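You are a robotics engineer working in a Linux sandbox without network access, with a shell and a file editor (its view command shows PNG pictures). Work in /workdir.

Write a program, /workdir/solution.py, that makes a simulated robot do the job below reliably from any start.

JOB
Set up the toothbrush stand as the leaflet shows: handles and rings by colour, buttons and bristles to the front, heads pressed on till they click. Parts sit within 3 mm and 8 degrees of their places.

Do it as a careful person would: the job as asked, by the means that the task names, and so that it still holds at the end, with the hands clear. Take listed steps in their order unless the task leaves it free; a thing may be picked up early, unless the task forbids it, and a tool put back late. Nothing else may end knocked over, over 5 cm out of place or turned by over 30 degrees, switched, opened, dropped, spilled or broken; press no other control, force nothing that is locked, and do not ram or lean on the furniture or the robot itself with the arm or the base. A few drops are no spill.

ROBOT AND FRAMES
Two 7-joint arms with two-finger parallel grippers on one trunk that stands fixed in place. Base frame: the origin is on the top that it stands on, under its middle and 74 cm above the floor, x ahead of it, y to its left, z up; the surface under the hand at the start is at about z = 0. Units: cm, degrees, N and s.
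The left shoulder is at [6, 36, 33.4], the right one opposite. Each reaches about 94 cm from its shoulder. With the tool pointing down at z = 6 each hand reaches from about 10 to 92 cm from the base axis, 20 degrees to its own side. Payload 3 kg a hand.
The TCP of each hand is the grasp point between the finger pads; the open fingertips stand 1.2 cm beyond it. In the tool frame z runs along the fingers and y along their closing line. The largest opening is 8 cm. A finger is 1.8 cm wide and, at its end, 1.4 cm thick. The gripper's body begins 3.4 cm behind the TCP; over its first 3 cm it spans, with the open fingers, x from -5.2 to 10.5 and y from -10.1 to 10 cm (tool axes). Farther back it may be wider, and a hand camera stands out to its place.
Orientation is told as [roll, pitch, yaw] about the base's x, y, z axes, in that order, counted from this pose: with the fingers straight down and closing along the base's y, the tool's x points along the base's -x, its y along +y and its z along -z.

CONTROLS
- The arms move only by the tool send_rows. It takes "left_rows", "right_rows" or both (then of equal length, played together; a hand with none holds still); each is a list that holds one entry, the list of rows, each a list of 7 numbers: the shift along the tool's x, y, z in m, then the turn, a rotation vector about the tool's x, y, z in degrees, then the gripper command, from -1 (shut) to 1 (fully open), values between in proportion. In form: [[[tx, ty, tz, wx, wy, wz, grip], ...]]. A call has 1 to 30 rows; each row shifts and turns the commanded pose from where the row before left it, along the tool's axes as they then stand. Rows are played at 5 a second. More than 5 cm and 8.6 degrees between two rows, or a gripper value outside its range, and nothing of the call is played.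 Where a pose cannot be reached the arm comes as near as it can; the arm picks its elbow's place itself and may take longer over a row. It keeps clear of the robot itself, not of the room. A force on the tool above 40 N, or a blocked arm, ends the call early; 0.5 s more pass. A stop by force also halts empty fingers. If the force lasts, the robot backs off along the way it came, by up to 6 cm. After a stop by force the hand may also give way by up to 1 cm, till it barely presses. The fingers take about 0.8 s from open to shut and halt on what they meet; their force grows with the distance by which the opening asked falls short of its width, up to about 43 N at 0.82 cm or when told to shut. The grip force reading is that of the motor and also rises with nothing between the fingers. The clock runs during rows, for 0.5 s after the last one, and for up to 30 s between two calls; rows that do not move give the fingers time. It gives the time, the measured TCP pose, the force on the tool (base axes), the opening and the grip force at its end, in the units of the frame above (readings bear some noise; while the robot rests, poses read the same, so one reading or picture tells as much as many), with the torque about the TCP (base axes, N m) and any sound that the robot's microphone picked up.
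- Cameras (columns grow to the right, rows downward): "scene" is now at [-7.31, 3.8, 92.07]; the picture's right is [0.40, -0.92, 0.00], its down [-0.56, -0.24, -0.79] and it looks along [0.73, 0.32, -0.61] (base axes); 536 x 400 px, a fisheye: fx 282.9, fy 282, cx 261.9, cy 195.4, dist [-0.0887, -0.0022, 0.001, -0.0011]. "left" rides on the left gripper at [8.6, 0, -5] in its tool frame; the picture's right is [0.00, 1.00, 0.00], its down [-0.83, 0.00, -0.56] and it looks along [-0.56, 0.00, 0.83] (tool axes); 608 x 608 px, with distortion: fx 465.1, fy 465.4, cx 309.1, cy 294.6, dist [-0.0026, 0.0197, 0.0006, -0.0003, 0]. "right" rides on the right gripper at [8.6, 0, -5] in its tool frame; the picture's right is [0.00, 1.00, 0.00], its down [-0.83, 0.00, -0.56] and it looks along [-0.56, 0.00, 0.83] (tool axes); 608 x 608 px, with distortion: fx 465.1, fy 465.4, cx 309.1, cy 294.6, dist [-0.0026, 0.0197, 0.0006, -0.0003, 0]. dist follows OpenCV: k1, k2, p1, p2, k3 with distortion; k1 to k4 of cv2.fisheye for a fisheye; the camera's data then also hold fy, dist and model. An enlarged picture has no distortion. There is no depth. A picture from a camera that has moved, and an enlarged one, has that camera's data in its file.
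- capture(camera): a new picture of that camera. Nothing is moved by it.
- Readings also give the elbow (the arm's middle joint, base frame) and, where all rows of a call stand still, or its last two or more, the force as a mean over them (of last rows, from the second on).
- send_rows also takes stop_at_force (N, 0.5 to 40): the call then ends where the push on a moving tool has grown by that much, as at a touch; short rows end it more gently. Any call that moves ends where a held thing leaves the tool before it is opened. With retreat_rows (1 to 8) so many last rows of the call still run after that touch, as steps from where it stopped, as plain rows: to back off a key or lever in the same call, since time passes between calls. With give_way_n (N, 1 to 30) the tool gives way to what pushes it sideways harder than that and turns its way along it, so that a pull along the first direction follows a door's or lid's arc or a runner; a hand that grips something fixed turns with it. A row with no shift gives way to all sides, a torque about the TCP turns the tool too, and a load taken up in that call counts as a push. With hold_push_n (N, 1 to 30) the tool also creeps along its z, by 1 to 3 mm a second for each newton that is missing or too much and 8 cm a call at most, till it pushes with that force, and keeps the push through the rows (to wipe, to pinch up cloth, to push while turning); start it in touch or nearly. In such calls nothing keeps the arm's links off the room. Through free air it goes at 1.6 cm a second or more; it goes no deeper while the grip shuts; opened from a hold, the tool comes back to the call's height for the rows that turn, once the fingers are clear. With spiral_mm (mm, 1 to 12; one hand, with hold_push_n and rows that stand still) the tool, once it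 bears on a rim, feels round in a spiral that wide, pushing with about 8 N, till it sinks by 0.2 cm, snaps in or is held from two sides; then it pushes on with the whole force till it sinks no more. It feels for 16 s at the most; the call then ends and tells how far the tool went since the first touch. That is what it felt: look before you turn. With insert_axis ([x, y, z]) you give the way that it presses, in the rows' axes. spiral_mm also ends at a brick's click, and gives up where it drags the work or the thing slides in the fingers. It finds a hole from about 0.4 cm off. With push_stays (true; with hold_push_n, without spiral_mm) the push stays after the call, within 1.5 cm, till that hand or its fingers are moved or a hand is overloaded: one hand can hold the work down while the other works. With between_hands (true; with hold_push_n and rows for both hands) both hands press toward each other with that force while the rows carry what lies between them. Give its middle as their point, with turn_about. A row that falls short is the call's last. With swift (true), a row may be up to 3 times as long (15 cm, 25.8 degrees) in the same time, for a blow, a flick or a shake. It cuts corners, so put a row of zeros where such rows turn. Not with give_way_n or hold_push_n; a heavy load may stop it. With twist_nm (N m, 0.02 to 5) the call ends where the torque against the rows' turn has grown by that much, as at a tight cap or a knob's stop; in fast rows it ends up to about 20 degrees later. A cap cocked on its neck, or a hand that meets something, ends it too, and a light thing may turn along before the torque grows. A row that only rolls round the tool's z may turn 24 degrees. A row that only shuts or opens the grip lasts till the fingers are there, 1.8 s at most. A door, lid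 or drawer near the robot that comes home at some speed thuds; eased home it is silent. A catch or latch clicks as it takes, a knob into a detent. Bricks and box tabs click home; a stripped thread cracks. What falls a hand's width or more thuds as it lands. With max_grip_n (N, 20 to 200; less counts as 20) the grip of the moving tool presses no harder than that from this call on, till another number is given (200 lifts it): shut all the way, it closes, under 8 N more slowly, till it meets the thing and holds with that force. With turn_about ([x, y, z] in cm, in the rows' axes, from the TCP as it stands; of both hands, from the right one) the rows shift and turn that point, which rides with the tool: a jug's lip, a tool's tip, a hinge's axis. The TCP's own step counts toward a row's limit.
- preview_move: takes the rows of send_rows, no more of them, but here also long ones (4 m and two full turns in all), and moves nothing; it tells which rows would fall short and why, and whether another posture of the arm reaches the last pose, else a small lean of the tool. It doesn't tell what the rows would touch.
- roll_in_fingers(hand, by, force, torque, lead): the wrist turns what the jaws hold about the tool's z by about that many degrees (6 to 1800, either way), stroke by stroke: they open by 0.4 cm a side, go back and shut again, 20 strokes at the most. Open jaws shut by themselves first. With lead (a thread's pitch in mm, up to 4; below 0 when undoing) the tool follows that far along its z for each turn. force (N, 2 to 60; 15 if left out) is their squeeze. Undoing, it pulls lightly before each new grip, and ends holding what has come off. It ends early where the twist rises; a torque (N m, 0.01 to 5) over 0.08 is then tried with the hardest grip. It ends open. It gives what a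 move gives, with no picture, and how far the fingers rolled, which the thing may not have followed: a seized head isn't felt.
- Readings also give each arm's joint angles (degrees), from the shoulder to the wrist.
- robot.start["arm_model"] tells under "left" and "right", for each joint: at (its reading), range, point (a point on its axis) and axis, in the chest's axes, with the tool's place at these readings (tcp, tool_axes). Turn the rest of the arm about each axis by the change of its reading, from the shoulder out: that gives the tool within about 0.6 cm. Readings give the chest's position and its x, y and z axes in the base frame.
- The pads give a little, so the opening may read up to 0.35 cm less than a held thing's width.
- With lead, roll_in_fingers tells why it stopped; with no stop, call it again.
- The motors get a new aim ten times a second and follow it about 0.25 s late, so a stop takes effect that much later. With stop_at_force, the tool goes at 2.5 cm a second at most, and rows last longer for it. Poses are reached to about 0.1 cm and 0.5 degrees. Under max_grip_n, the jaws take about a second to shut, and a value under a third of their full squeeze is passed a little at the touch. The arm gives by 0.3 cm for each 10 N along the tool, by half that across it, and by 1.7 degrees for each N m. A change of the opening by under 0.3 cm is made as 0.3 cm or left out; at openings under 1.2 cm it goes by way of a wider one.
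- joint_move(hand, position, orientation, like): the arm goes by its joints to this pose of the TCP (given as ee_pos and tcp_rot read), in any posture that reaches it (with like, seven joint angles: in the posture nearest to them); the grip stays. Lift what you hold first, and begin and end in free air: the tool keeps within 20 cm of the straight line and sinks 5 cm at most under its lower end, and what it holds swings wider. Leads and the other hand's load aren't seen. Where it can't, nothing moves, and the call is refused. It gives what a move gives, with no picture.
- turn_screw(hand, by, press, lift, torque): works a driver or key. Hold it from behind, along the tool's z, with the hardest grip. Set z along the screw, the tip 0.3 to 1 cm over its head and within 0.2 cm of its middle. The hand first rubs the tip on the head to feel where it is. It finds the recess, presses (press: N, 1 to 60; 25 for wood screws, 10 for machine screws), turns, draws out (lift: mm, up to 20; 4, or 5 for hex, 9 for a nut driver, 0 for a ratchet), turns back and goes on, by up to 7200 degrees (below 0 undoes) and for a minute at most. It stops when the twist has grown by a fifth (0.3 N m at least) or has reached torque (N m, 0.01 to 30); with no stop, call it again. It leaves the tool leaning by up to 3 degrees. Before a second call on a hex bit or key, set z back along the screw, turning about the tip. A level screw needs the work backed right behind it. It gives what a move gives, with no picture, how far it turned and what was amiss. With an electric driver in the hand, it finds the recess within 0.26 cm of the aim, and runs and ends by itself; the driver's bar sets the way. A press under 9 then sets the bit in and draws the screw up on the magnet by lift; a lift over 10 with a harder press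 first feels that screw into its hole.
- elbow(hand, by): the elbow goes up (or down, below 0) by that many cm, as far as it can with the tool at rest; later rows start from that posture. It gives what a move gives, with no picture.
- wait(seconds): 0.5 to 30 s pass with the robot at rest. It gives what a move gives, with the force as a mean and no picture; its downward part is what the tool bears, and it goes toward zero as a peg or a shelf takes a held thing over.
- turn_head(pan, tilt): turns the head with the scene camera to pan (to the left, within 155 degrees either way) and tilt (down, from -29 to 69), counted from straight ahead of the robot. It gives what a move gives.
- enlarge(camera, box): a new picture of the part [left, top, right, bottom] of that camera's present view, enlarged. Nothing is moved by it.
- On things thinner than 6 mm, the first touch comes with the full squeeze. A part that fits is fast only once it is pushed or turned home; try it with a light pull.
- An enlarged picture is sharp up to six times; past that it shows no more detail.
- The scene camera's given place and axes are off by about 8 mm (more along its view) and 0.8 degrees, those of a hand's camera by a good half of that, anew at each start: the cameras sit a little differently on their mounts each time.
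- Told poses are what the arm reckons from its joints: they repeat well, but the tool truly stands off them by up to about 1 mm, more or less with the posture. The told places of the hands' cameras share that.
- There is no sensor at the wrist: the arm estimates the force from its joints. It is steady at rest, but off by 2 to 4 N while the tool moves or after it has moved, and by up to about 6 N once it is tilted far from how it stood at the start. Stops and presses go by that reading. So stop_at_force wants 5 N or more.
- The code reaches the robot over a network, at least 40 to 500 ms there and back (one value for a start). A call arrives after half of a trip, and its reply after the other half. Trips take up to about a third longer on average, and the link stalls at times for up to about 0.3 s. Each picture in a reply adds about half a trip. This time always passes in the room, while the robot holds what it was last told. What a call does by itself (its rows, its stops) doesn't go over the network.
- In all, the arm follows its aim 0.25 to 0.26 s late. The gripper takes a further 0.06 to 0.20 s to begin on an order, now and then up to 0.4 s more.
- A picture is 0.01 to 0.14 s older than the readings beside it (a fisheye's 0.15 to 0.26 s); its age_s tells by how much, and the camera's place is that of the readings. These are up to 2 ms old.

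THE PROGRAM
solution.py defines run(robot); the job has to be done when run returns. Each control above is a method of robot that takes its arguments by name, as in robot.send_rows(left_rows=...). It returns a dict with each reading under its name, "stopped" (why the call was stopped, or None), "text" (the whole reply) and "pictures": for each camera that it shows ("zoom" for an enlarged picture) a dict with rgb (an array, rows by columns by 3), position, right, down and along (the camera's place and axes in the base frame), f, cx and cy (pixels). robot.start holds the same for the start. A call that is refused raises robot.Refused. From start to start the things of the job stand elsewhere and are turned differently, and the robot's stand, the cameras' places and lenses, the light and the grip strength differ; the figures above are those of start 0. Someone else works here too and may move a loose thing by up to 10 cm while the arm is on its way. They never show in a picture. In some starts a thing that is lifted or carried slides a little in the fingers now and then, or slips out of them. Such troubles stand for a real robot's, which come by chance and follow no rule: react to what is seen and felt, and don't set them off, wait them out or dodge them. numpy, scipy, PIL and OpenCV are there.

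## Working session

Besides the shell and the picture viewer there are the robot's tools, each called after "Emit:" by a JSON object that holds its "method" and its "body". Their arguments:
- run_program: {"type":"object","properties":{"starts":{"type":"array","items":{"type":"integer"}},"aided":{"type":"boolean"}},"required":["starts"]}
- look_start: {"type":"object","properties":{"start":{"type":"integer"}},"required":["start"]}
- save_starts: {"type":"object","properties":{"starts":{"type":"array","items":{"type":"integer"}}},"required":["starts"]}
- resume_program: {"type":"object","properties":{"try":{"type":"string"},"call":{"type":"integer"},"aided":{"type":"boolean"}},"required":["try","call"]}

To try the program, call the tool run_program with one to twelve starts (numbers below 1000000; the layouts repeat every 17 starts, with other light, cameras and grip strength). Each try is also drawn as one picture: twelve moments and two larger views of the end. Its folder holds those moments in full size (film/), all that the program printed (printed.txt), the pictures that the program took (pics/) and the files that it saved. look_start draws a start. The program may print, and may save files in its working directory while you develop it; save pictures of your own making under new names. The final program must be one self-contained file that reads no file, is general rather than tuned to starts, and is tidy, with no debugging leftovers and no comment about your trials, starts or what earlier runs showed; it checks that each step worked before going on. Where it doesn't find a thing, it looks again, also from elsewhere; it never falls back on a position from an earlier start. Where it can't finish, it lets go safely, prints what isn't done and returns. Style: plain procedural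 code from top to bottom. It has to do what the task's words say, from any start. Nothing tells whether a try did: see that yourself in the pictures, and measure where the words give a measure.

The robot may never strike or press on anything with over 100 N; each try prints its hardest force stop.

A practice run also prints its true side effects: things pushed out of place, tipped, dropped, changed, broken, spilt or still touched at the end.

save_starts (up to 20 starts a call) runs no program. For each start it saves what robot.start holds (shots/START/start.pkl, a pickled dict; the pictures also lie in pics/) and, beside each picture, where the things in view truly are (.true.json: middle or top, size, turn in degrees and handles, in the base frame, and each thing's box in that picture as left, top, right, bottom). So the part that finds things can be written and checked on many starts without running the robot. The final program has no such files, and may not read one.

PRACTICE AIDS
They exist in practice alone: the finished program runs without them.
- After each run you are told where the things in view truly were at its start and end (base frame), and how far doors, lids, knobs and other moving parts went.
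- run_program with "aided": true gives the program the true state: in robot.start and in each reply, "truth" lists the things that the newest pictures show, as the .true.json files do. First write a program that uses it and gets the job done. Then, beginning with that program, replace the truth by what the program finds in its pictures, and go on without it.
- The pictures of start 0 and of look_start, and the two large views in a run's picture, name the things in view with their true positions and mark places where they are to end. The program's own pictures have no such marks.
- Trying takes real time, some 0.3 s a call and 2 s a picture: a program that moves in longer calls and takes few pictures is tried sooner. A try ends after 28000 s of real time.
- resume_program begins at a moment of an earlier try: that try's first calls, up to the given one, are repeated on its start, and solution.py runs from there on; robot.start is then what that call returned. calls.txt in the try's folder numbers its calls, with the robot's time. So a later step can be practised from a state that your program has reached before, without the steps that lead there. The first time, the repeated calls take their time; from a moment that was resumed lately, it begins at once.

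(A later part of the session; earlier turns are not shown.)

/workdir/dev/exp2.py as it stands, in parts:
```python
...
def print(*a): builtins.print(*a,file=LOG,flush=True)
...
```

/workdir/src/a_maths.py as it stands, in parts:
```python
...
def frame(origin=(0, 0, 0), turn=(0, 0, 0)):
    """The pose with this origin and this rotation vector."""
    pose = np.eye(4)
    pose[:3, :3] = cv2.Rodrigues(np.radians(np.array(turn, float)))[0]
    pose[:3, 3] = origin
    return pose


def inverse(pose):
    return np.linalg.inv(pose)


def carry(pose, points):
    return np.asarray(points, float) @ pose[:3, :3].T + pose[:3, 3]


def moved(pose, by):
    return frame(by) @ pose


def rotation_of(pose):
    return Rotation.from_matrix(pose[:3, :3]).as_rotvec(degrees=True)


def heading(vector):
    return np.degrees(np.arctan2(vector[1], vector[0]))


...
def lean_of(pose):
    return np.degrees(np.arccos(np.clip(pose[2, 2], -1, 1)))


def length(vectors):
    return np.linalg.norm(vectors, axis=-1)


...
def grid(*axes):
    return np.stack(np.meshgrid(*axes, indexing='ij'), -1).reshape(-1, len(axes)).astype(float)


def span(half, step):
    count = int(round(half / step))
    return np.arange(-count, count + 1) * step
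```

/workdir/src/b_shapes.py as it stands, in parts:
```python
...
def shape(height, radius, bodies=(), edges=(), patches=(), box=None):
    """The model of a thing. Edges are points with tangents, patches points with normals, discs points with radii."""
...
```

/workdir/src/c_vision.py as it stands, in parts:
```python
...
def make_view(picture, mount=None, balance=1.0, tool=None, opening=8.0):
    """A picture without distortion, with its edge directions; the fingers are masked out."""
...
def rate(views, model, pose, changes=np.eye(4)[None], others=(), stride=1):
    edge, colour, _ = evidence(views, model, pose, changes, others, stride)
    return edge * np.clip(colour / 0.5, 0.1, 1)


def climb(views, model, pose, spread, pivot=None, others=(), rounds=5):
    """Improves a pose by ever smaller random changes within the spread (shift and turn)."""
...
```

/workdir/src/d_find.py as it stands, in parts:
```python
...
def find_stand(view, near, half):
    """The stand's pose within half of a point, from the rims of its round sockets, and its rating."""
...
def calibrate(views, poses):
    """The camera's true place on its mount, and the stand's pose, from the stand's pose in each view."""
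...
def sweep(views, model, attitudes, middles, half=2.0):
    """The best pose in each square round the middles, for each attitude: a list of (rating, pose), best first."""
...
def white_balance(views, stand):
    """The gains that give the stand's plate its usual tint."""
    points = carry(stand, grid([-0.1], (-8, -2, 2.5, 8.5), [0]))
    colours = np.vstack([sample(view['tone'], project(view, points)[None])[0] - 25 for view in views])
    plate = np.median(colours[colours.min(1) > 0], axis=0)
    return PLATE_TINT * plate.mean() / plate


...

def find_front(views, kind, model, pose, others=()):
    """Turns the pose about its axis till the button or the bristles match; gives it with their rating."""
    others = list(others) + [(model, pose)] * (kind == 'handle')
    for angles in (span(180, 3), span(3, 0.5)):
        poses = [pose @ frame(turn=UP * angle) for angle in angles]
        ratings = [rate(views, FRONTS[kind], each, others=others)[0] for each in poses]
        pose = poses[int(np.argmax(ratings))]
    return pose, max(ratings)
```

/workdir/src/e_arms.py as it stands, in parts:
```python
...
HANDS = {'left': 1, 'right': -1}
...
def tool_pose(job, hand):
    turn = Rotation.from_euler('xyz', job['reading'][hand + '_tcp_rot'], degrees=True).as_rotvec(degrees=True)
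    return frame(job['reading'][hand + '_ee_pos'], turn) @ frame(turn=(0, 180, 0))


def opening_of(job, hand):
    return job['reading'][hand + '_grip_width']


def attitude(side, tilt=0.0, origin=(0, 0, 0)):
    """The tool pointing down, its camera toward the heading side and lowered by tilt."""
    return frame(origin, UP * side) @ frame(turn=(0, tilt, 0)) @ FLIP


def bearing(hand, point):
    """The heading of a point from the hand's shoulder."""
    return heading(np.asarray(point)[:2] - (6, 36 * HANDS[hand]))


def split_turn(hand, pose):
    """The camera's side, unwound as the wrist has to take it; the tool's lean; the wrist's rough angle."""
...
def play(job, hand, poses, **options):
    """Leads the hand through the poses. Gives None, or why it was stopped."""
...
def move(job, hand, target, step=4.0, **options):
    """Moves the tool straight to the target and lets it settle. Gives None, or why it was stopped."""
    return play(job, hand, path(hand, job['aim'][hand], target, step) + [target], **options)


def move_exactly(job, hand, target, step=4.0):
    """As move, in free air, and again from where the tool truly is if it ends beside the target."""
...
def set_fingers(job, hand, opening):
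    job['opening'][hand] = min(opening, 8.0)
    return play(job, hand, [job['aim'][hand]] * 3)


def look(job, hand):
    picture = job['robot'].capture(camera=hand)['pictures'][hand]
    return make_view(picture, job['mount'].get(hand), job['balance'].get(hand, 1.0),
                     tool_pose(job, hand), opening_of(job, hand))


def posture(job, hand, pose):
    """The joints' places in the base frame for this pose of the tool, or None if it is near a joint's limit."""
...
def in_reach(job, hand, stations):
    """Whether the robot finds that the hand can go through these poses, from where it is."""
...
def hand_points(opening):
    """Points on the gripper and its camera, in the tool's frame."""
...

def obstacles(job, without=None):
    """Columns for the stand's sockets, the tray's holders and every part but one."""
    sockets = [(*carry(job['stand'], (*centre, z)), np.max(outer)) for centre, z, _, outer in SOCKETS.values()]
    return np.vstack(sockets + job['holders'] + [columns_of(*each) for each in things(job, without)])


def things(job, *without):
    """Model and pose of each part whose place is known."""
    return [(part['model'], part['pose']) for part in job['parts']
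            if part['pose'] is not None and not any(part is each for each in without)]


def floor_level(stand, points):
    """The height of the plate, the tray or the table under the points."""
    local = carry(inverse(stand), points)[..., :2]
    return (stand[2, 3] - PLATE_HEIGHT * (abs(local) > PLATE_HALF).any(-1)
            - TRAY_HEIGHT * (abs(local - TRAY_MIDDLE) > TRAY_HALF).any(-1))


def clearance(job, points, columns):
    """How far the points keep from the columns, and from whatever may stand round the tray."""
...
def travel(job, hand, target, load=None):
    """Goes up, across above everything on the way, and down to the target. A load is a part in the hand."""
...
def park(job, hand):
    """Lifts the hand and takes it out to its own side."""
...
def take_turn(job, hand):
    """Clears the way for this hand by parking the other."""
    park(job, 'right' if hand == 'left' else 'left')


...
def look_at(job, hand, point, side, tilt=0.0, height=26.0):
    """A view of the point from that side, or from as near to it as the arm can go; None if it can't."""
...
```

```bash
cd /workdir; cat > src/f_survey.py <<'EOF'
# ------------------------------------------------------------------ finding the stand and the parts

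def front_of(job):
    return heading(job['stand'][:3, 0])


def spot_the_stand(job):
    """The stand's rough pose from the head's camera, which looks over the table till it has it."""
    height, width = job['robot'].start['pictures']['scene']['rgb'].shape[:2]
    box = [width // 2 - 90, height // 2 - 68, width // 2 + 90, height // 2 + 68]
    for x, y in grid((45, 68, 25), (0, 25, -25)):
        job['robot'].turn_head(pan=heading((x, y)), tilt=min(heading((np.hypot(x, y) + 8, 87)), 68))
        view = make_view(job['robot'].enlarge(camera='scene', box=box)['pictures']['zoom'])
        pose, rating = find_stand(view, np.array([x, y, TRAY_HEIGHT + PLATE_HEIGHT]), 22)
        if rating > 0.5:
            return frame((*pose[:2, 3], TRAY_HEIGHT + PLATE_HEIGHT), UP * heading(pose[:3, 0]))
    return None


def calibrate_hand(job, hand):
    """Looks at the stand from all round, to learn its pose and how the hand's camera truly sits."""
    views, poses = [], []
    for wrist, tilt, height in ((55, 0, 24), (0, -20, 24), (-55, 0, 28), (-110, 22, 24), (-160, 0, 23),
                                (-80, -15, 26), (-20, 15, 27), (-135, 0, 28)):
        middle = job['stand'][:3, 3]
        view = look_at(job, hand, middle, bearing(hand, middle) + 180 + HANDS[hand] * wrist, tilt, height)
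        pose, rating = (None, 0) if view is None else find_stand(view, middle, 3 if views else 6)
        if rating > 0.55:
            views.append(view)
            poses.append(pose)
            job['stand'] = frame(pose[:3, 3], UP * heading(pose[:3, 0]))
        if len(views) == 5:
            break
    if len(views) < 3:
        return False
    mount, stand, _ = calibrate(views, poses)
    for view in views:
        view['camera'] = view['told'] @ mount
    poses = [fit([view], SHAPES['stand'], stand, stand, (0.3, 0.3, 0.3, 0.5, 0.5, 0.5)) for view in views]
    mount, stand, miss = calibrate(views, poses)
    job['mount'][hand], job['balance'][hand] = mount, white_balance(views, stand)
    job['stand'] = job['stands'][hand] = stand
    return miss < 1.5


def overview(job, hand):
    """Views of the tray's middle and of its end on this hand's side."""
    front = front_of(job)
    end = 26 * HANDS[hand] * np.sign(job['stand'][1, 1])
    outward = front + 55 * np.sign(end)
    views = [look_at(job, hand, carry(job['stand'], (TRAY_MIDDLE[0], along, 0)), side, height=32)
             for along, side in ((0, front), (end, front), (end, outward))]
    return [view for view in views if view is not None]


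def tiles(job, near=None, radius=100, beyond=0):
    """Middles of 4 cm squares on the tray, and up to beyond round it, within the radius of a point."""
    local = grid(span(TRAY_HALF[0] + beyond, 4), span(TRAY_HALF[1] + beyond, 4)) + TRAY_MIDDLE
    points = carry(job['stand'], np.c_[local, np.zeros(len(local))])
    points[:, 2] = floor_level(job['stand'], points)
    return points if near is None else points[length(points[:, :2] - near[:2]) < radius]


def overlaps(model, pose, others):
    """Whether the thing would be inside of one of the others."""
    centres = carry(pose, model['discs'][:, :3])
    for other, other_pose in others:
        apart = length(centres[:, None] - carry(other_pose, other['discs'][:, :3]))
        if (apart < 0.6 * (model['discs'][:, 3:] + other['discs'][:, 3])).any():
            return True
    return False


def upright(job, pose, hand=None):
    """The pose standing straight on whatever is under it."""
    level = floor_level(job['stands'].get(hand, job['stand']), pose[:3, 3])
    return frame((*pose[:2, 3], level), UP * heading(pose[:3, 0]))


def measure(job, part, views, guess, hand=None):
    """A standing or leaning part's pose near the guess, and its rating."""
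    kind, model, others = part['kind'], part['model'], things(job, part)
    turn = 6 if kind == 'floss' else 0.01
    if lean_of(guess) < 3 and guess[2, 3] < upright(job, guess)[2, 3] + 0.3:
        guess = climb(views, model, upright(job, guess, hand), (0.7, 0.7, 0, 0, 0, 2 * turn), others=others, rounds=4)
        tight = (0.15, 0.15, 0.06, 0.3, 0.3, turn)
    else:
        tight = (0.15, 0.15, 0.1, 1, 1, turn)
    if kind in FRONTS:
        guess = find_front(views, kind, model, guess, others, guess)[0]
    return locate(views, model, guess, tight, (0.4, 0.4, 0.2, 4, 4, turn), others=others)


def is_convincing(part, rating):
    return rating > (0.33 if part['kind'] in ('head', 'cover') else 0.4)


def find_standing(job, views, wanted, middles):
    """Looks for the wanted parts standing near the middles, and notes the poses of those that it finds."""
    while wanted:
        alike = [part for part in wanted if part['model'] is wanted[0]['model']]
        wanted = [part for part in wanted if part['model'] is not wanted[0]['model']]
        model, turns = alike[0]['model'], range(0, 180, 15) if alike[0]['kind'] == 'floss' else [0]
        rough = sweep(views, model, [frame(turn=UP * (front_of(job) + turn)) for turn in turns], middles)
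        rough = [pose for _, pose in rough if not overlaps(model, pose, things(job))][:3 * len(alike) + 3]
        measured = sorted((measure(job, alike[0], views, pose) for pose in rough), key=lambda each: -each[1])
        for pose, rating in measured:
            if alike and is_convincing(alike[0], rating) and not overlaps(model, pose, things(job)):
                alike.pop(0)['pose'] = pose


def survey(job, views):
    """Finds all the parts on the tray; the coloured ones first, as they are the easiest to tell."""
    middles = tiles(job)
    wanted = sorted(job['parts'], key=lambda part: (not len(part['model']['colours']), part['kind'] == 'head'))
    find_standing(job, views, wanted, middles[middles[:, 2] < job['stand'][2, 3] - 0.5])
    for part in job['parts']:
        if part['pose'] is not None and part['kind'] in ('handle', 'pump', 'timer'):
            job['holders'].append(np.r_[part['pose'][:3, 3] + 1.6 * UP, part['model']['radius'] + 0.55])


def search(job, part):
    """Looks for a part that isn't where it was: round its last place first, then over the whole tray."""
    places = [carry(job['stand'], (TRAY_MIDDLE[0], along, 0)) for along in (-27, -9, 9, 27)]
    if part['near'] is not None:
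        places = [part['near']] + sorted(places, key=lambda place: length(place - part['near']))
    for place in places:
        point, views = np.r_[place[:2], job['stand'][2, 3]], []
        hand = min(HANDS, key=lambda each: abs(length(point[:2] - (6, 36 * HANDS[each])) - 50))
        for wrist in (-160, -60, 45):
            views.append(look_at(job, hand, point, bearing(hand, point) + 180 + HANDS[hand] * wrist, height=27))
        find_standing(job, [view for view in views if view is not None], [part], tiles(job, point, 17))
        if part['pose'] is not None:
            return True
    return False


EOF
python - <<'EOF'
s=open('/workdir/src/d_find.py').read()
a=s.index("def find_front")
s=s[:a]+'''def find_front(views, kind, model, pose, others):
    """Turns the pose about its axis till the button or the bristles match; gives it with their rating."""
    others = others + [(model, pose)] * (kind == 'handle')
    for angles in (span(180, 4), span(3, 0.5)):
        poses = [pose @ frame(turn=UP * angle) for angle in angles]
        ratings = [rate(views, FRONTS[kind], each, others=others)[0] for each in poses]
        pose = poses[int(np.argmax(ratings))]
    return pose, max(ratings)


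'''
open('/workdir/src/d_find.py','w').write(s)
s=open('/workdir/src/f_survey.py').read()
s=s.replace('''    if kind in FRONTS:
        guess = find_front(views, kind, model, guess, others, guess)[0]
    return locate(views, model, guess, tight, (0.4, 0.4, 0.2, 4, 4, turn), others=others)
''','''    return refine(views, part, guess, tight, (0.4, 0.4, 0.2, 4, 4, turn), others)


def refine(views, part, guess, tight, loose, others):
    """As locate; a handle or a head is also turned to where its front is, if that can be seen."""
    kind, model = part['kind'], part['model']
    pose, rating = locate(views, model, guess, tight, loose, others=others)
    if kind in FRONTS:
        turned_pose, front_rating = find_front(views, kind, model, pose, others)
        if front_rating > 0.35:
            guess = guess @ inverse(pose) @ turned_pose
            return locate(views, model, guess, (*tight[:5], 2), (*loose[:5], 2), others=others)
    return pose, rating
''')
s=s.replace("    kind, model, others = part['kind'], part['model'], things(job, part)\n    turn = 6 if kind == 'floss' else 0.01","    model, others = part['model'], things(job, part)\n    turn = 6 if part['kind'] == 'floss' else 0.01")
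open('/workdir/src/f_survey.py','w').write(s)
EOF
cat > src/g_job.py <<'EOF'
# ------------------------------------------------------------------ moving one part

def carrier_of(job, part):
    """The handle that a ring, a head or a cover goes onto; None for the other parts."""
    if 'seat' not in KINDS[part['kind']]:
        return None
    return next(each for each in job['parts'] if each['kind'] == 'handle' and each['socket'] == part['socket'])


def seat_of(job, part, stand):
    """The part's pose in its place."""
    handle = carrier_of(job, part)
    if handle is None:
        return stand @ frame((*SOCKETS[part['socket']][0], 0))
    seat = handle['pose'] @ frame(UP * KINDS[part['kind']]['seat'])
    return seat @ frame(turn=UP * (front_of(job) - heading(seat[:3, 0])))


def grip_width(part, side):
    return 1.6 if part['kind'] == 'floss' and side % 180 else KINDS[part['kind']]['width']


def raised(tool, pose, by):
    """The tool's pose, drawn back along the axis of the part's pose."""
    return moved(tool, pose[:3, 2] * by)


def crowding(job, tool, pose, opening, columns):
    """The cost of how near the hand comes to things as it comes in along the part's axis."""
    points = hand_points(opening)
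    there = carry(tool, points)
    room = min(clearance(job, carry(raised(tool, pose, rise), points), columns) for rise in (0, 2, 4))
    if room < 0.25 or (there[:, 2] - floor_level(job['stand'], there)).min() < -0.05:
        return np.inf
    return 3 * max(1.2 - room, 0)


def turn_cost(kind, turn):
    """The cost of setting a part down turned from its front."""
    if turn % (180 if kind == 'floss' else 360) == 0 or kind in ('cup', 'timer', 'ring', 'cover'):
        return 0
    return 4 if kind in ('pump', 'pot') else np.inf


def choices(job, part, seat):
    """Ways to take the part and set it down, as (cost, grip in the part's frame, turn on the seat, width)."""
    kind, found = part['kind'], []
    in_line = [each for each in job['parts'] if each['socket'] == part['socket'] and each['placed']]
    around_part, around_seat = obstacles(job, part), obstacles(job, part, *in_line)
    sides = range(-180, 180, 90 if kind == 'floss' else 15)
    askew = 1 / 30 if kind in FRONTS else 1 / 90
    for rank, height in enumerate(KINDS[kind]['grips']):
        for tilt in (0,) if kind == 'ring' else (0, 15, 25):
            grips = {side: attitude(side, tilt, UP * height) for side in sides}
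            take, leave = ({side: abs(side) * askew + crowding(job, pose @ grips[side], pose,
                                                               grip_width(part, side) + spare, columns)
                            for side in sides}
                           for pose, spare, columns in ((part['pose'], 2, around_part), (seat, 1.2, around_seat)))
            found += [(take[a] + leave[b] + turn_cost(kind, b - a) + 0.6 * rank + tilt / 10,
                       grips[a], frame(turn=UP * (b - a)), grip_width(part, a)) for a in sides for b in sides]
    return sorted((each for each in found if each[0] < np.inf), key=lambda each: each[0])


def make_plan(job, part, seat):
    """The best hand and grip for taking the part to the seat, or None."""
    options, pose = [], part['pose']
    for cost, grip, turn, width in choices(job, part, seat)[:1500]:
        ends = pose @ grip, seat @ turn @ grip
        for hand, sign in HANDS.items():
            if all(-185 < split_turn(hand, end)[2] < 95 for end in ends):
                crossing = -sign * pose[1, 3] / 25 + 0.5 * (hand != job['hand'])
                options.append((cost + crossing, dict(hand=hand, grip=grip, turn=turn, width=width), ends))
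    refusals = dict.fromkeys(HANDS, 0)
    for _, plan, (start, end) in sorted(options, key=lambda each: each[0])[:400]:
        hand = plan['hand']
        stations = [moved(start, 14 * UP), start, moved(start, 14 * UP), moved(end, 12 * UP), end]
        if refusals[hand] < 12 and all(posture(job, hand, station) is not None for station in stations[1:]):
            take_turn(job, hand)
            if in_reach(job, hand, stations):
                return plan
            refusals[hand] += 1
    return None


def over(part, plan, pose):
    """The tool's pose with the fingertips just above the part, where its camera sees all of it."""
    return raised(pose @ plan['grip'], pose, part['model']['height'] - plan['grip'][2, 3] + 2.9)


def lose(job, part, near):
    part.update(pose=None, held=None, placed=False, near=np.array(near[:3, 3]))


def holds(job, plan):
    return opening_of(job, plan['hand']) > 0.45 * plan['width']


def back_off(job, hand, by=6.0):
    move(job, hand, moved(job['aim'][hand], UP * by), 1.5)


def pick(job, part, plan):
    """Looks at the part from just above, grips it and lifts it. Tells whether it is in the hand."""
    hand, planned = plan['hand'], part['pose']
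    set_fingers(job, hand, plan['width'] + 2)
    for _ in range(3):
        before = part['pose']
        if travel(job, hand, over(part, plan, before)):
            back_off(job, hand)
            return False
        pose, rating = measure(job, part, [look(job, hand)], before, hand)
        if not is_convincing(part, rating):
            lose(job, part, before)
            return False
        part['pose'] = pose
        if length(rotation_of(inverse(planned) @ pose)) > 12 or length(pose[:3, 3] - planned[:3, 3]) > 1.5:
            return False
        if length(pose[:3, 3] - before[:3, 3]) < 0.5:
            break
    move_exactly(job, hand, over(part, plan, pose))
    blocked = move(job, hand, pose @ plan['grip'], 0.5, stop_at_force=8)
    rating = locate([look(job, hand)], part['model'], pose, (0.1, 0.1, 0.05, 0.3, 0.3, 0.01),
                    (0.2, 0.2, 0.1, 1, 1, 0.01), others=things(job, part))[1]
    if not blocked and rating > 0.25:
        set_fingers(job, hand, 0)
        if abs(opening_of(job, hand) + 0.08 - plan['width']) < 0.4:
            part['held'] = inverse(plan['grip'])
            if not move(job, hand, raised(job['aim'][hand], pose, 3.2), 0.8) and holds(job, plan):
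                part.update(pose=None, placed=False)
                return True
        set_fingers(job, hand, plan['width'] + 2)
    move(job, hand, raised(job['aim'][hand], pose, 7), 1.5)
    lose(job, part, pose)
    return False


def measure_held(job, part, plan, view):
    """Notes how the part sits in the fingers; they centre it, but it may have slid or swung between them."""
    tool = tool_pose(job, plan['hand'])
    turn = 1.0 if part['kind'] in ('floss', 'handle') else 0.01
    pose, rating = locate([view], part['model'], tool @ part['held'], (0.06, 0.06, 0.06, 0.3, 0.4, turn),
                          (0.3, 0.08, 0.7, 0.6, 5, turn), pivot=tool)
    if rating > 0.25:
        part['held'] = inverse(tool) @ pose
    return tool @ part['held']


def measure_seat(job, part, hand, view, held_pose):
    """The seat's pose as this view shows it."""
    handle, stand = carrier_of(job, part), job['stands'][hand]
    others = things(job, handle) + [(part['model'], held_pose)]
    if handle is None:
        stand = fit([view], SHAPES['stand'], stand, stand, (0.1, 0.1, 0.06, 0.05, 0.05, 0.1),
                    seat_of(job, part, stand), others)
    else:
        expected = upright(job, handle['pose'], hand)
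        pose, rating = locate([view], handle['model'], expected, (0.12, 0.12, 0.05, 0.3, 0.3, 2),
                              (0.15, 0.15, 0.08, 2, 2, 2), others=others)
        if rating > 0.35:
            handle['pose'] = pose
    return seat_of(job, part, stand)


def press_home(job, hand):
    """Pushes a head down till it clicks."""
    for force in (27, 30):
        play(job, hand, [job['aim'][hand]] * 14, hold_push_n=force)
        job['aim'][hand] = tool_pose(job, hand)
        if 'snap' in job['heard'] or 'click' in job['heard']:
            return True
    return False


def insert(job, part, plan):
    """Brings the held part over its place, lines it up by eye and lowers it. Gives its pose once it is home."""
    hand, entry = plan['hand'], KINDS[part['kind']]['entry']
    seat, misses = seat_of(job, part, job['stands'][hand]) @ plan['turn'], 0
    for _ in range(8):
        hover = raised(seat @ inverse(part['held']), seat, entry + 2.1)
        near = length(hover[:2, 3] - job['aim'][hand][:2, 3]) < 2
        stopped = move_exactly(job, hand, hover, 1.5) if near else travel(job, hand, hover, part)
        if not holds(job, plan):
            return None
        if stopped:
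            continue
        view = look(job, hand)
        held_pose = measure_held(job, part, plan, view)
        seat = measure_seat(job, part, hand, view, held_pose) @ plan['turn']
        target = seat @ inverse(part['held'])
        change = inverse(hover) @ raised(target, seat, entry + 2.1)
        if length(change[:3, 3]) > 0.35 or length(rotation_of(change)) > 2.5:
            continue
        if move_exactly(job, hand, raised(target, seat, entry + 1.0), 1.0):
            continue
        job['heard'] = ''
        move(job, hand, raised(target, seat, -0.05), 0.35, stop_at_force=7)
        gap = tool_pose(job, hand)[2, 3] - target[2, 3]
        if holds(job, plan) and (gap < 1.4 and press_home(job, hand) if part['kind'] == 'head' else gap < 0.3):
            return seat
        misses += 1
        move(job, hand, raised(job['aim'][hand], seat, entry + 1 - gap), 0.6)
        if misses == 4:
            break
    return None


def release(job, part, plan, pose):
    """Lets go of the part and rises to where the camera sees all of it."""
    hand = plan['hand']
    grip = inverse(part['held'])
    set_fingers(job, hand, plan['width'] + 1.2)
    move(job, hand, raised(job['aim'][hand], pose, part['model']['height'] - grip[2, 3] + 2.9), 1.2)
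    part.update(pose=pose, held=None)


def check_seated(job, part, views, seat):
    """Measures the part at its place, and notes whether it sits there as it should."""
    turn = 3 if part['kind'] == 'floss' else 0.01
    pose, rating = refine(views, part, seat, (0.12, 0.12, 0.06, 0.4, 0.4, turn), (0.3, 0.3, 0.5, 3, 3, turn),
                          things(job, part))
    if rating < 0.25:
        lose(job, part, seat)
        return False
    miss = inverse(seat) @ pose
    askew = abs(heading(miss[:3, 0])) > 4 and part['kind'] == 'handle'
    part.update(pose=pose, placed=length(miss[:3, 3]) < 0.35 and lean_of(miss) < 5 and not askew)
    return part['placed']


def place(job, part):
    """Gets one part into its place, finding it again where it has moved or fallen."""
    for _ in range(8):
        if part['pose'] is None and not search(job, part):
            return False
        plan = make_plan(job, part, seat_of(job, part, job['stand']))
        if plan is None:
            return False
        hand = job['hand'] = plan['hand']
        if not pick(job, part, plan):
            continue
        seat = insert(job, part, plan)
        if seat is not None:
            release(job, part, plan, seat)
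            if check_seated(job, part, [look(job, hand)], seat):
                return True
        elif holds(job, plan):
            return False
        else:
            lose(job, part, tool_pose(job, hand))
            back_off(job, hand)
            set_fingers(job, hand, 8)
    return False


# ------------------------------------------------------------------ the job

def new_part(kind, socket):
    name = socket + ' ' + kind if socket in COLOURS else socket
    return dict(name=name, kind=kind, socket=socket, model=SHAPES.get(name, SHAPES.get(kind)),
                pose=None, held=None, near=None, placed=False)


def set_up(job):
    job['stand'] = spot_the_stand(job)
    if job['stand'] is None:
        print('The stand was not found.')
        return
    views = []
    for hand in ('right', 'left'):
        if not calibrate_hand(job, hand):
            print('The', hand, 'camera could not measure the stand.')
            return
        views += overview(job, hand)
    survey(job, views)
    for part in job['parts']:
        if not place(job, part):
            return


def run(robot):
    job = dict(robot=robot, reading=robot.start, heard='', hand='left', stand=None, stands={}, mount={}, balance={},
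               holders=[], parts=[new_part(*step) for step in STEPS])
    job['aim'] = {hand: tool_pose(job, hand) for hand in HANDS}
    job['opening'] = dict.fromkeys(HANDS, 8.0)
    for hand in HANDS:
        park(job, hand)
    set_up(job)
    for hand in HANDS:
        park(job, hand)
    undone = [part['name'] for part in job['parts'] if not part['placed']]
    print('Not done: ' + ', '.join(undone) if undone else 'The stand is set up.')
EOF
python - <<'EOF'
s=open('/workdir/src/e_arms.py').read()
s=s.replace("def obstacles(job, without=None):","def obstacles(job, *without):").replace("and every part but one.","and the parts, except some.").replace("things(job, without)])","things(job, *without)])")
open('/workdir/src/e_arms.py','w').write(s)
EOF
cat > dev/trace.py <<'EOF'


# ---- development tracing (not part of the final program)
import builtins, time, pickle, traceback
LOG = open('log.txt', 'w')
J = {}
def log(*a): builtins.print('%6.1f' % (J['job']['reading']['clock'] if J else 0), *a, file=LOG, flush=True)
def pr(p): return 'None' if p is None else '%s y%.1f l%.1f' % (np.round(p[:3, 3], 2).tolist(), heading(p[:3, 0]), lean_of(p))
def wrapf(name, after=None, before=None):
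    f = globals()[name]
    def g(*a, **k):
        if before: before(*a, **k)
        t = time.process_time(); r = f(*a, **k); J['dt'] = time.process_time() - t
        if after: after(r, *a, **k)
        return r
    globals()[name] = g
def _play(r, job, hand, poses, **o):
    R = job['reading']; e = tool_pose(job, hand)[:3, 3] - poses[-1][:3, 3]
    if r or o or R.get('heard') or length(e) > .2:
        log('    mv', hand[0], np.round(poses[-1][:3, 3], 2).tolist(), 'err', np.round(e, 2).tolist(), 'F', R[hand + '_force'], 'w', R[hand + '_grip_width'], np.round(R[hand + '_joint angles']).astype(int).tolist(), list(o), (r or '')[:90], R.get('heard', ''))
    if R[hand + '_joint angles'][6] < -198 or R[hand + '_joint angles'][6] > 108: log('    J7', R[hand + '_joint angles'])
wrapf('play', _play, lambda job, *a, **k: J.update(job=job))
def _look(v, job, hand):
    J['n'] = J.get('n', 0) + 1
    J.setdefault('looks', []).append(dict(hand=hand, tool=tool_pose(job, hand), w=opening_of(job, hand), told=v['told'], mount=job['mount'].get(hand), bal=job['balance'].get(hand, 1.0), stand=job['stands'].get(hand), parts=[(p['name'], p['pose'], p['held'], p['placed']) for p in job['parts']]))
    pickle.dump(J['looks'], open('looks.pkl', 'wb'))
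wrapf('look', _look)
wrapf('spot_the_stand', lambda r, job: log('scene', pr(r)))
wrapf('calibrate', lambda r, *a: log('cal', np.round(r[0][:3, 3], 2), np.round(rotation_of(r[0]), 2), pr(r[1]), round(r[2], 2)))
wrapf('look_at', lambda r, job, hand, *a, **k: r is None and log('  look_at FAILED', hand, a))
wrapf('in_reach', lambda r, job, hand, s: r or log('  not in reach', hand, pr(s[-1])))
wrapf('survey', lambda r, job, v: log('survey %.0fs' % J['dt'], '; '.join(p['name'] + ' ' + pr(p['pose']) for p in job['parts'])))
wrapf('search', lambda r, job, p: log('  SEARCH', p['name'], pr(p['pose']), '%.0fs' % J['dt']))
wrapf('place', lambda r, job, p: r or log('FAILED', p['name']), lambda job, p: log('==', p['name']))
wrapf('make_plan', lambda r, job, p, seat: log('  plan', r and (r['hand'], 'side', round(heading(r['grip'][:3, 0])), 'tilt', round(180 - lean_of(r['grip'])), 'z', r['grip'][2, 3], 'turn', round(heading(r['turn'][:3, 0]))), '%.1fs' % J['dt']))
_locate = locate
def locate(views, model, expected, *a, **k):
    r = _locate(views, model, expected, *a, **k); J['loc'] = r; J['exp'] = expected
    return r
wrapf('find_front', lambda r, *a: J.update(front=r[1]))
def fr(p): return ' front %.2f' % J['front'] if p['kind'] in FRONTS else ''
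wrapf('measure', lambda r, job, p, v, g, hand=None: hand and log('  look#%d' % J['n'], pr(r[0]), '%.2f' % r[1] + fr(p)))
def _fingers(job, hand, w):
    if w == 0: log('  pre#%d' % J['n'], np.round(J['loc'][0][:3, 3] - J['exp'][:3, 3], 2).tolist(), '%.2f' % J['loc'][1])
wrapf('set_fingers', None, _fingers)
wrapf('pick', lambda r, job, p, plan: log('  pick', r, 'w', opening_of(job, plan['hand'])))
def _held(r, job, p, plan, v):
    d = inverse(plan['grip']); t = inverse(tool_pose(job, plan['hand'])) @ J['loc'][0] @ inverse(d)
    log('  held#%d' % J['n'], np.round(t[:3, 3], 2).tolist(), np.round(rotation_of(t), 1).tolist(), '%.2f' % J['loc'][1], 'w', opening_of(job, plan['hand']))
wrapf('measure_held', _held)
wrapf('measure_seat', lambda r, job, p, *a: log('  seat', pr(r), ('%.2f hy %.1f' % (J['loc'][1], heading(J['loc'][0][:3, 0]))) if carrier_of(job, p) else ''))
wrapf('release', lambda r, job, p, plan, pose: None)
wrapf('check_seated', lambda r, job, p, v, seat: log('  check#%d' % J['n'], r, np.round(J['loc'][0][:3, 3] - seat[:3, 3], 2).tolist(), 'yaw %.1f lean %.1f' % (heading((inverse(seat) @ J['loc'][0])[:3, 0]), lean_of(J['loc'][0])), '%.2f' % J['loc'][1] + fr(p)))
_run = run
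def run(robot):
    try: _run(robot)
    except Exception:
        log(traceback.format_exc()); raise
    log('end')
EOF
cat > build.sh <<'EOF'
#!/bin/bash
# build.sh [dev files...]  -> solution.py
cd /workdir; cat src/*.py "$@" > solution.py; python -m py_compile solution.py && wc -l solution.py
EOF
chmod +x build.sh; ./build.sh dev/trace.py; python -m pyflakes solution.py 2>/dev/null | head
```

```text
1326 solution.py
```

Emit:
{"method": "run_program", "body": {"starts": [0]}}

```text
start 0: the program ran to its end; ended at 514 s after 308 calls; force stops 0; side effects: none; picture: runs/012_start0/film.png
truly, at the start (base frame, cm): toothbrush handle middle [41.6, -25.5, 8.4], turned 90.0 degrees; marker ring middle [60.1, -18.0, 1.3], turned 90.0 degrees; travel cover middle [52.6, 23.0, 5.9], turned 90.0 degrees; toothbrush handle middle [41.6, -18.5, 8.4], turned 90.0 degrees; marker ring middle [60.1, -31.0, 1.3], turned 90.0 degrees; travel cover middle [52.6, 29.8, 5.9], turned 90.0 degrees; toothbrush handle middle [41.6, -32.5, 8.4], turned 90.0 degrees; marker ring middle [60.1, -24.5, 1.3], turned 90.0 degrees; travel cover middle [52.6, 36.6, 5.9], turned 90.0 degrees; rinsing cup middle [41.6, 24.0, 5.2], turned 90.0 degrees; rinsing cup middle [41.6, 35.0, 5.2], turned 90.0 degrees; toothpaste pump middle [61.6, 35.0, 7.7], turned 90.0 degrees; sand timer middle [60.6, 17.0, 5.2], turned 90.0 degrees; dental pick pot middle [60.6, 8.0, 4.1], turned 90.0 degrees; floss case middle [60.6, -3.0, 3.2], turned 90.0 degrees; brush head middle [51.7, -31.0, 4.4], turned 90.0 degrees
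truly, at the end (base frame, cm): toothbrush handle middle [48.7, -9.0, 9.8], turned 91.0 degrees; marker ring middle [60.1, -18.0, 1.3], turned 90.0 degrees; travel cover middle [52.6, 23.0, 5.9], turned 90.0 degrees; toothbrush handle middle [41.6, -18.5, 8.4], turned 90.0 degrees; marker ring middle [60.1, -31.0, 1.3], turned 90.0 degrees; travel cover middle [52.6, 29.8, 5.9], turned 90.0 degrees; toothbrush handle middle [41.6, -32.5, 8.4], turned 90.0 degrees; marker ring middle [60.1, -24.5, 1.3], turned 90.0 degrees; travel cover middle [52.6, 36.6, 5.9], turned 90.0 degrees; rinsing cup middle [42.5, -8.5, 6.6], turned 61.0 degrees; rinsing cup middle [42.5, -0.9, 6.6], turned 45.0 degrees; toothpaste pump middle [42.5, 6.2, 9.1], turned 90.0 degrees; sand timer middle [48.7, 8.4, 6.6], turned 150.0 degrees; dental pick pot middle [48.6, 13.5, 5.5], turned 90.0 degrees; floss case middle [42.6, 12.8, 4.6], turned 90.0 degrees; brush head middle [51.7, -31.0, 4.4], turned 90.0 degrees
Not done: red handle, green handle, blue handle, red ring, green ring, blue ring, red head, green head, blue head, red cover, green cover, blue cover
```

```bash
cd /workdir; cut -c1-330 runs/012_start0/log.txt | head -120
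```

```text
   9.6 scene [45.51, 1.19, 2.3] y-0.0 l0.0
  38.8 cal [ 0.19 -0.55 -0.77] [0.17 0.06 0.26] [46.14, 2.04, 2.15] y0.2 l0.0 0.15
  38.8 cal [ 0.19 -0.56 -0.77] [0.16 0.06 0.26] [46.14, 2.04, 2.15] y0.2 l0.0 0.15
  80.7 cal [-0.21  0.36  0.08] [-0.02 -0.04  0.23] [46.04, 2.02, 2.28] y-0.1 l0.0 0.15
  80.7 cal [-0.21  0.36  0.08] [-0.01 -0.04  0.23] [46.04, 2.02, 2.28] y-0.1 l0.0 0.14
  91.1 survey 92s first cup [41.54, 24.03, 0.9] y-0.1 l0.1; second cup [41.51, 35.06, 0.91] y-0.1 l0.1; floss [60.54, -2.97, 0.82] y0.8 l0.0; pump [61.54, 35.03, 0.88] y-0.1 l0.1; pot [60.55, 8.03, 0.84] y-0.1 l0.2; timer [60.55, 17.05, 0.85] y-0.1 l0.0; red handle [41.58, -25.49, 0.84] y-0.9 l0.3; green handle [41.59, -18.5, 0.
  91.1 == first cup
 125.4   plan ('right', 'side', 0, 'tilt', 0, 'z', np.float64(7.0), 'turn', -30) 3.0s
 134.3   look#17 [41.66, 24.06, 0.78] y-0.1 l0.3 0.87
 138.8     mv r [41.69, 24.06, 7.78] err [-0.02, 0.02, -0.0] F [1.7, -1.3, 0.0] w 7.58 [24, 57, 45, 87, -46, 56, -96] ['stop_at_force']  
 138.8   pre#18 [-0.02, 0.0, 0.01] 0.82
 142.9   pick True w 5.59
 148.4   held#19 [-0.02, 0.02, 0.0] [-0.2, -0.2, -0.0] 0.69 w 5.59
 148.4   seat [42.54, -8.5, 2.16] y0.1 l0.0 
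 152.4     mv r [42.57, -8.5, 9.11] err [-0.01, 0.02, 0.06] F [-0.5, -2.3, 1.6] w 5.59 [-21, 23, 52, 143, -40, 28, -85] ['stop_at_force'] stopped in row 7 (right hand): the force on the tool changed by as much as was asked; the  
 155.7   check#20 True [-0.05, 0.02, 0.02] yaw 0.0 lean 0.4 0.83
 155.7 == second cup
 155.7   plan ('right', 'side', 0, 'tilt', 0, 'z', np.float64(7.0), 'turn', -45) 3.0s
 166.4   look#21 [41.62, 35.08, 0.75] y-0.0 l0.3 0.88
 170.8     mv r [41.66, 35.07, 7.75] err [-0.11, 0.0, -0.08] F [1.1, -1.3, 1.9] w 7.7 [46, 76, 41, 44, -42, 71, -104] ['stop_at_force']  
 170.8   pre#22 [0.03, -0.01, 0.01] 0.82
 174.8   pick True w 5.59
 181.8   held#23 [0.07, -0.0, -0.03] [-0.2, 0.2, 0.0] 0.64 w 5.59
 181.8   seat [42.56, -1.0, 2.15] y0.2 l0.1 
 185.7     mv r [42.5, -0.95, 9.07] err [0.07, 0.08, 0.04] F [0.6, -2.3, 2.7] w 5.59 [-6, 28, 46, 134, -38, 32, -65] ['stop_at_force']  
 189.0   check#24 True [-0.01, 0.11, 0.01] yaw -0.0 lean 0.3 0.78
 189.0 == floss
 189.0   plan ('right', 'side', 0, 'tilt', 0, 'z', np.float64(4.2), 'turn', 0) 0.4s
 196.2   look#25 [60.71, -2.96, 0.72] y-0.1 l0.0 0.79
 200.2     mv r [60.71, -2.96, 4.92] err [0.04, 0.07, 0.0] F [0.5, -2.3, 2.9] w 6.18 [-9, 52, 44, 102, -49, 47, -120] ['stop_at_force']  
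 200.2   pre#26 [-0.03, 0.0, 0.0] 0.77
 204.4   pick True w 4.22
 209.6   held#27 [-0.02, -0.0, -0.01] [-0.0, -0.1, 0.2] 0.75 w 4.22
 209.6   seat [42.58, 12.86, 2.16] y0.1 l0.0 
 215.1     mv r [42.6, 12.85, 6.3] err [-0.05, 0.03, 0.03] F [-0.2, -1.3, 2.7] w 4.22 [9, 48, 47, 110, -50, 44, -96] ['stop_at_force']  
 218.1   check#28 False [0.09, 0.02, 1.01] yaw -0.1 lean 3.8 0.60
 226.4     mv r [38.0, -60.0, 40.0] err [-0.29, 0.03, -0.03] F [-1.0, -0.8, 0.1] w 5.4 [-134, 69, 126, 133, -50, 99, -81] []  
 226.4   plan ('left', 'side', 0, 'tilt', 0, 'z', np.float64(3.6), 'turn', 0) 0.4s
 234.0     mv l [42.17, 12.91, 10.66] err [-0.08, -0.16, -0.1] F [1.8, 0.5, -0.3] w 6.22 [11, 7, 20, 153, -13, 18, -137] []  
 235.2   look#29 [42.51, 12.85, 3.22] y0.2 l3.9 0.38
 235.2   pick False w 6.22
 247.6   SEARCH floss [42.43, 12.86, 2.31] y0.6 l0.0 4s
 247.6   plan ('left', 'side', 0, 'tilt', 0, 'z', np.float64(3.6), 'turn', 0) 0.4s
 261.1   look#33 [41.74, 13.0, 2.3] y-1.2 l9.4 0.60
 265.2   look#34 [41.57, 13.03, 2.44] y-1.7 l8.9 0.54
 269.4     mv l [42.11, 12.89, 5.99] err [0.1, 0.06, -0.06] F [-0.4, 0.0, 1.0] w 6.22 [13, 18, 17, 144, -6, 28, -147] ['stop_at_force']  
 271.8   pick False w 6.22
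 284.9   SEARCH floss [42.39, 12.87, 2.32] y-0.6 l0.1 4s
 284.9   plan ('left', 'side', 0, 'tilt', 0, 'z', np.float64(3.6), 'turn', 0) 0.4s
 298.5   look#39 [42.36, 12.84, 2.26] y0.0 l0.0 0.41
 300.1     mv l [42.36, 12.84, 9.76] err [-0.18, -0.01, -0.09] F [0.8, 0.4, -0.1] w 6.22 [13, 9, 18, 150, -7, 21, -143] []  
 303.7     mv l [42.36, 12.84, 5.86] err [0.07, 0.03, 0.01] F [-0.9, 0.6, 1.2] w 6.22 [14, 17, 15, 149, -17, 16, -135] ['stop_at_force']  
 303.7   pre#40 [0.03, 0.0, 0.03] 0.38
 307.9   pick True w 4.22
 309.0   held#41 [-0.06, 0.02, -0.0] [-0.0, -0.2, -0.0] 0.61 w 4.22
 309.0   seat [42.42, 12.8, 2.31] y-0.1 l0.0 
 313.5     mv l [42.47, 12.82, 5.85] err [0.05, -0.06, 0.02] F [-0.6, -0.8, 0.2] w 4.22 [13, 17, 16, 149, -17, 16, -135] ['stop_at_force'] stopped in row 9 (left hand): the force on the tool changed by as much as was asked; the c 
 316.9   check#42 True [0.08, -0.05, -0.02] yaw 0.1 lean 0.1 0.45
 316.9 == pump
 316.9   plan ('left', 'side', 0, 'tilt', 0, 'z', np.float64(10.9), 'turn', 0) 1.4s
 325.2   look#43 [61.59, 35.0, 0.95] y-0.1 l0.2 0.83
 330.2     mv l [61.56, 35.0, 11.85] err [0.05, 0.05, -0.01] F [0.3, 0.2, 1.1] w 5.7 [-8, 21, 8, 126, -5, 33, -176] ['stop_at_force']  
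 330.2   pre#44 [0.02, 0.0, -0.02] 0.85
 334.4   pick True w 3.51
 341.0   held#45 [0.01, 0.02, 0.02] [0.5, -0.1, 0.0] 0.75 w 3.51
 341.0   seat [42.47, 6.21, 2.29] y-0.1 l0.0 
 345.3     mv l [42.46, 6.23, 13.17] err [0.03, -0.06, 0.08] F [-0.8, 0.4, -0.4] w 3.51 [10, 9, 28, 143, -8, 28, -135] ['stop_at_force']  
 348.8   check#46 True [0.01, -0.02, 0.02] yaw -0.0 lean 0.2 0.72
 348.8 == pot
 348.8   plan ('left', 'side', 30, 'tilt', 0, 'z', np.float64(5.3), 'turn', 0) 2.4s
 357.9   look#47 [60.56, 8.03, 0.9] y-0.0 l0.1 0.78
 362.1     mv l [60.57, 8.02, 6.2] err [0.02, -0.05, 0.07] F [-0.1, 0.9, 0.4] w 5.22 [11, 36, 16, 112, -17, 34, -112] ['stop_at_force']  
 362.1   pre#48 [-0.0, 0.0, 0.03] 0.72
 366.3   pick True w 3.18
 369.4   held#49 [0.05, -0.02, 0.05] [0.2, -0.1, 0.0] 0.73 w 3.18
 369.4   seat [48.66, 13.51, 2.28] y-0.1 l0.0 
 373.5     mv l [48.62, 13.47, 7.58] err [-0.01, -0.01, 0.11] F [0.0, -0.4, 1.5] w 3.18 [7, 19, 19, 140, -16, 23, -110] ['stop_at_force']  
 376.8   check#50 True [-0.09, 0.02, 0.01] yaw 0.0 lean 0.2 0.75
 376.8 == timer
 376.8   plan ('left', 'side', 0, 'tilt', 0, 'z', np.float64(7.6), 'turn', 60) 2.4s
 386.4   look#51 [60.52, 17.01, 0.88] y-0.1 l0.3 0.68
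 390.6     mv l [60.55, 17.01, 8.48] err [0.11, -0.01, -0.04] F [1.2, 0.0, 0.4] w 4.07 [-1, 29, 20, 120, -17, 33, -150] ['stop_at_force']  
 390.6   pre#52 [0.02, 0.0, 0.03] 0.68
 394.6   pick True w 2.11
 399.9   held#53 [-0.03, -0.02, -0.08] [0.1, -0.1, 0.0] 0.55 w 2.11
 399.9   seat [48.66, 8.43, 2.31] y-0.1 l0.0 
 404.3     mv l [48.69, 8.44, 9.78] err [0.05, 0.03, 0.08] F [-0.6, 0.3, 0.5] w 2.11 [11, 19, 20, 136, -13, 27, -78] ['stop_at_force']  
 407.5   check#54 True [0.06, -0.04, -0.0] yaw 0.0 lean 0.4 0.54
 407.5 == red handle
 407.5   plan ('left', 'side', -30, 'tilt', 0, 'z', np.float64(11.85), 'turn', 0) 1.3s
 415.8     mv l [41.65, -25.52, 19.74] err [-0.14, 0.13, 0.25] F [-0.7, 1.1, -1.0] w 4.7 [31, 42, 37, 85, -27, 62, -137] []  
 416.9     mv l [41.65, -25.52, 18.74] err [-0.08, 0.12, 0.23] F [-0.9, 0.5, 0.3] w 4.7 [32, 43, 37, 85, -28, 61, -136] []  
 418.0   look#55 [41.52, -25.43, 0.86] y-1.3 l0.1 0.73 front 0.64
 423.8     mv l [41.52, -25.44, 12.71] err [-0.03, -0.07, -0.03] F [-0.2, 1.8, 0.3] w 4.7 [33, 48, 34, 86, -31, 56, -135] ['stop_at_force']  
 423.8   pre#56 [-0.02, 0.0, 0.01] 0.73
 428.0   pick True w 2.55
 433.9   held#57 [-0.03, 0.04, -0.07] [0.1, 0.3, -0.2] 0.74 w 2.55
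 433.9   seat [48.65, -9.0, 2.29] y-0.1 l0.0 
 438.7     mv l [48.69, -8.97, 14.02] err [0.02, -0.07, 0.08] F [1.1, 0.1, -0.3] w 2.55 [14, 32, 34, 111, -25, 45, -148] ['stop_at_force']  
 442.3   check#58 False [-0.02, 0.01, 0.02] yaw -108.9 lean 0.1 0.71 front 0.65
 451.5   plan ('right', 'side', 0, 'tilt', 0, 'z', np.float64(11.85), 'turn', 0) 1.4s
 453.2     mv r [38.0, -60.0, 40.0] err [-0.31, 0.0, -0.05] F [0.9, -2.5, 0.8] w 4.7 [-134, 70, 126, 133, -50, 99, -81] []  
 456.8     mv r [48.61, -9.03, 40.0] err [-0.16, 0.01, -0.16] F [-0.3, -2.6, 0.3] w 4.7 [-94, 16, 132, 120, -13, 71, -28] []  
 458.7     mv r [48.61, -9.03, 20.21] err [0.0, -0.15, -0.16] F [-0.5, -2.2, -0.1] w 4.7 [-93, -6, 125, 136, 7, 41, -44] []  
 459.8   look#59 [48.73, -9.03, 2.12] y-30.7 l0.1 0.72 front 0.68
 459.8   pick False w 4.7
 459.8   plan ('right', 'side', 0, 'tilt', 0, 'z', np.float64(11.85), 'turn', 0) 1.2s
 467.8   look#60 [48.76, -9.04, 2.14] y-111.2 l0.1 0.72 front 0.58
 467.8   pick False w 4.7
 467.8   plan ('right', 'side', 0, 'tilt', 0, 'z', np.float64(11.85), 'turn', 0) 1.3s
 475.9   look#61 [48.72, -9.04, 2.12] y-29.8 l0.2 0.71 front 0.66
 475.9   pick False w 4.7
 475.9   plan ('right', 'side', 0, 'tilt', 0, 'z', np.float64(11.85), 'turn', 0) 1.4s
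 484.3   look#62 [48.76, -9.05, 2.14] y-109.1 l0.1 0.73 front 0.62
 484.3   pick False w 4.7
 484.3   plan ('right', 'side', 0, 'tilt', 0, 'z', np.float64(11.85), 'turn', 0) 1.3s
 492.5   look#63 [48.68, -9.04, 2.13] y-29.7 l0.1 0.72 front 0.68
 492.5   pick False w 4.7
 492.5   plan ('right', 'side', 0, 'tilt', 0, 'z', np.float64(11.85), 'turn', 0) 1.4s
 499.6   look#64 [48.75, -9.03, 2.14] y-108.7 l0.1 0.73 front 0.59
```

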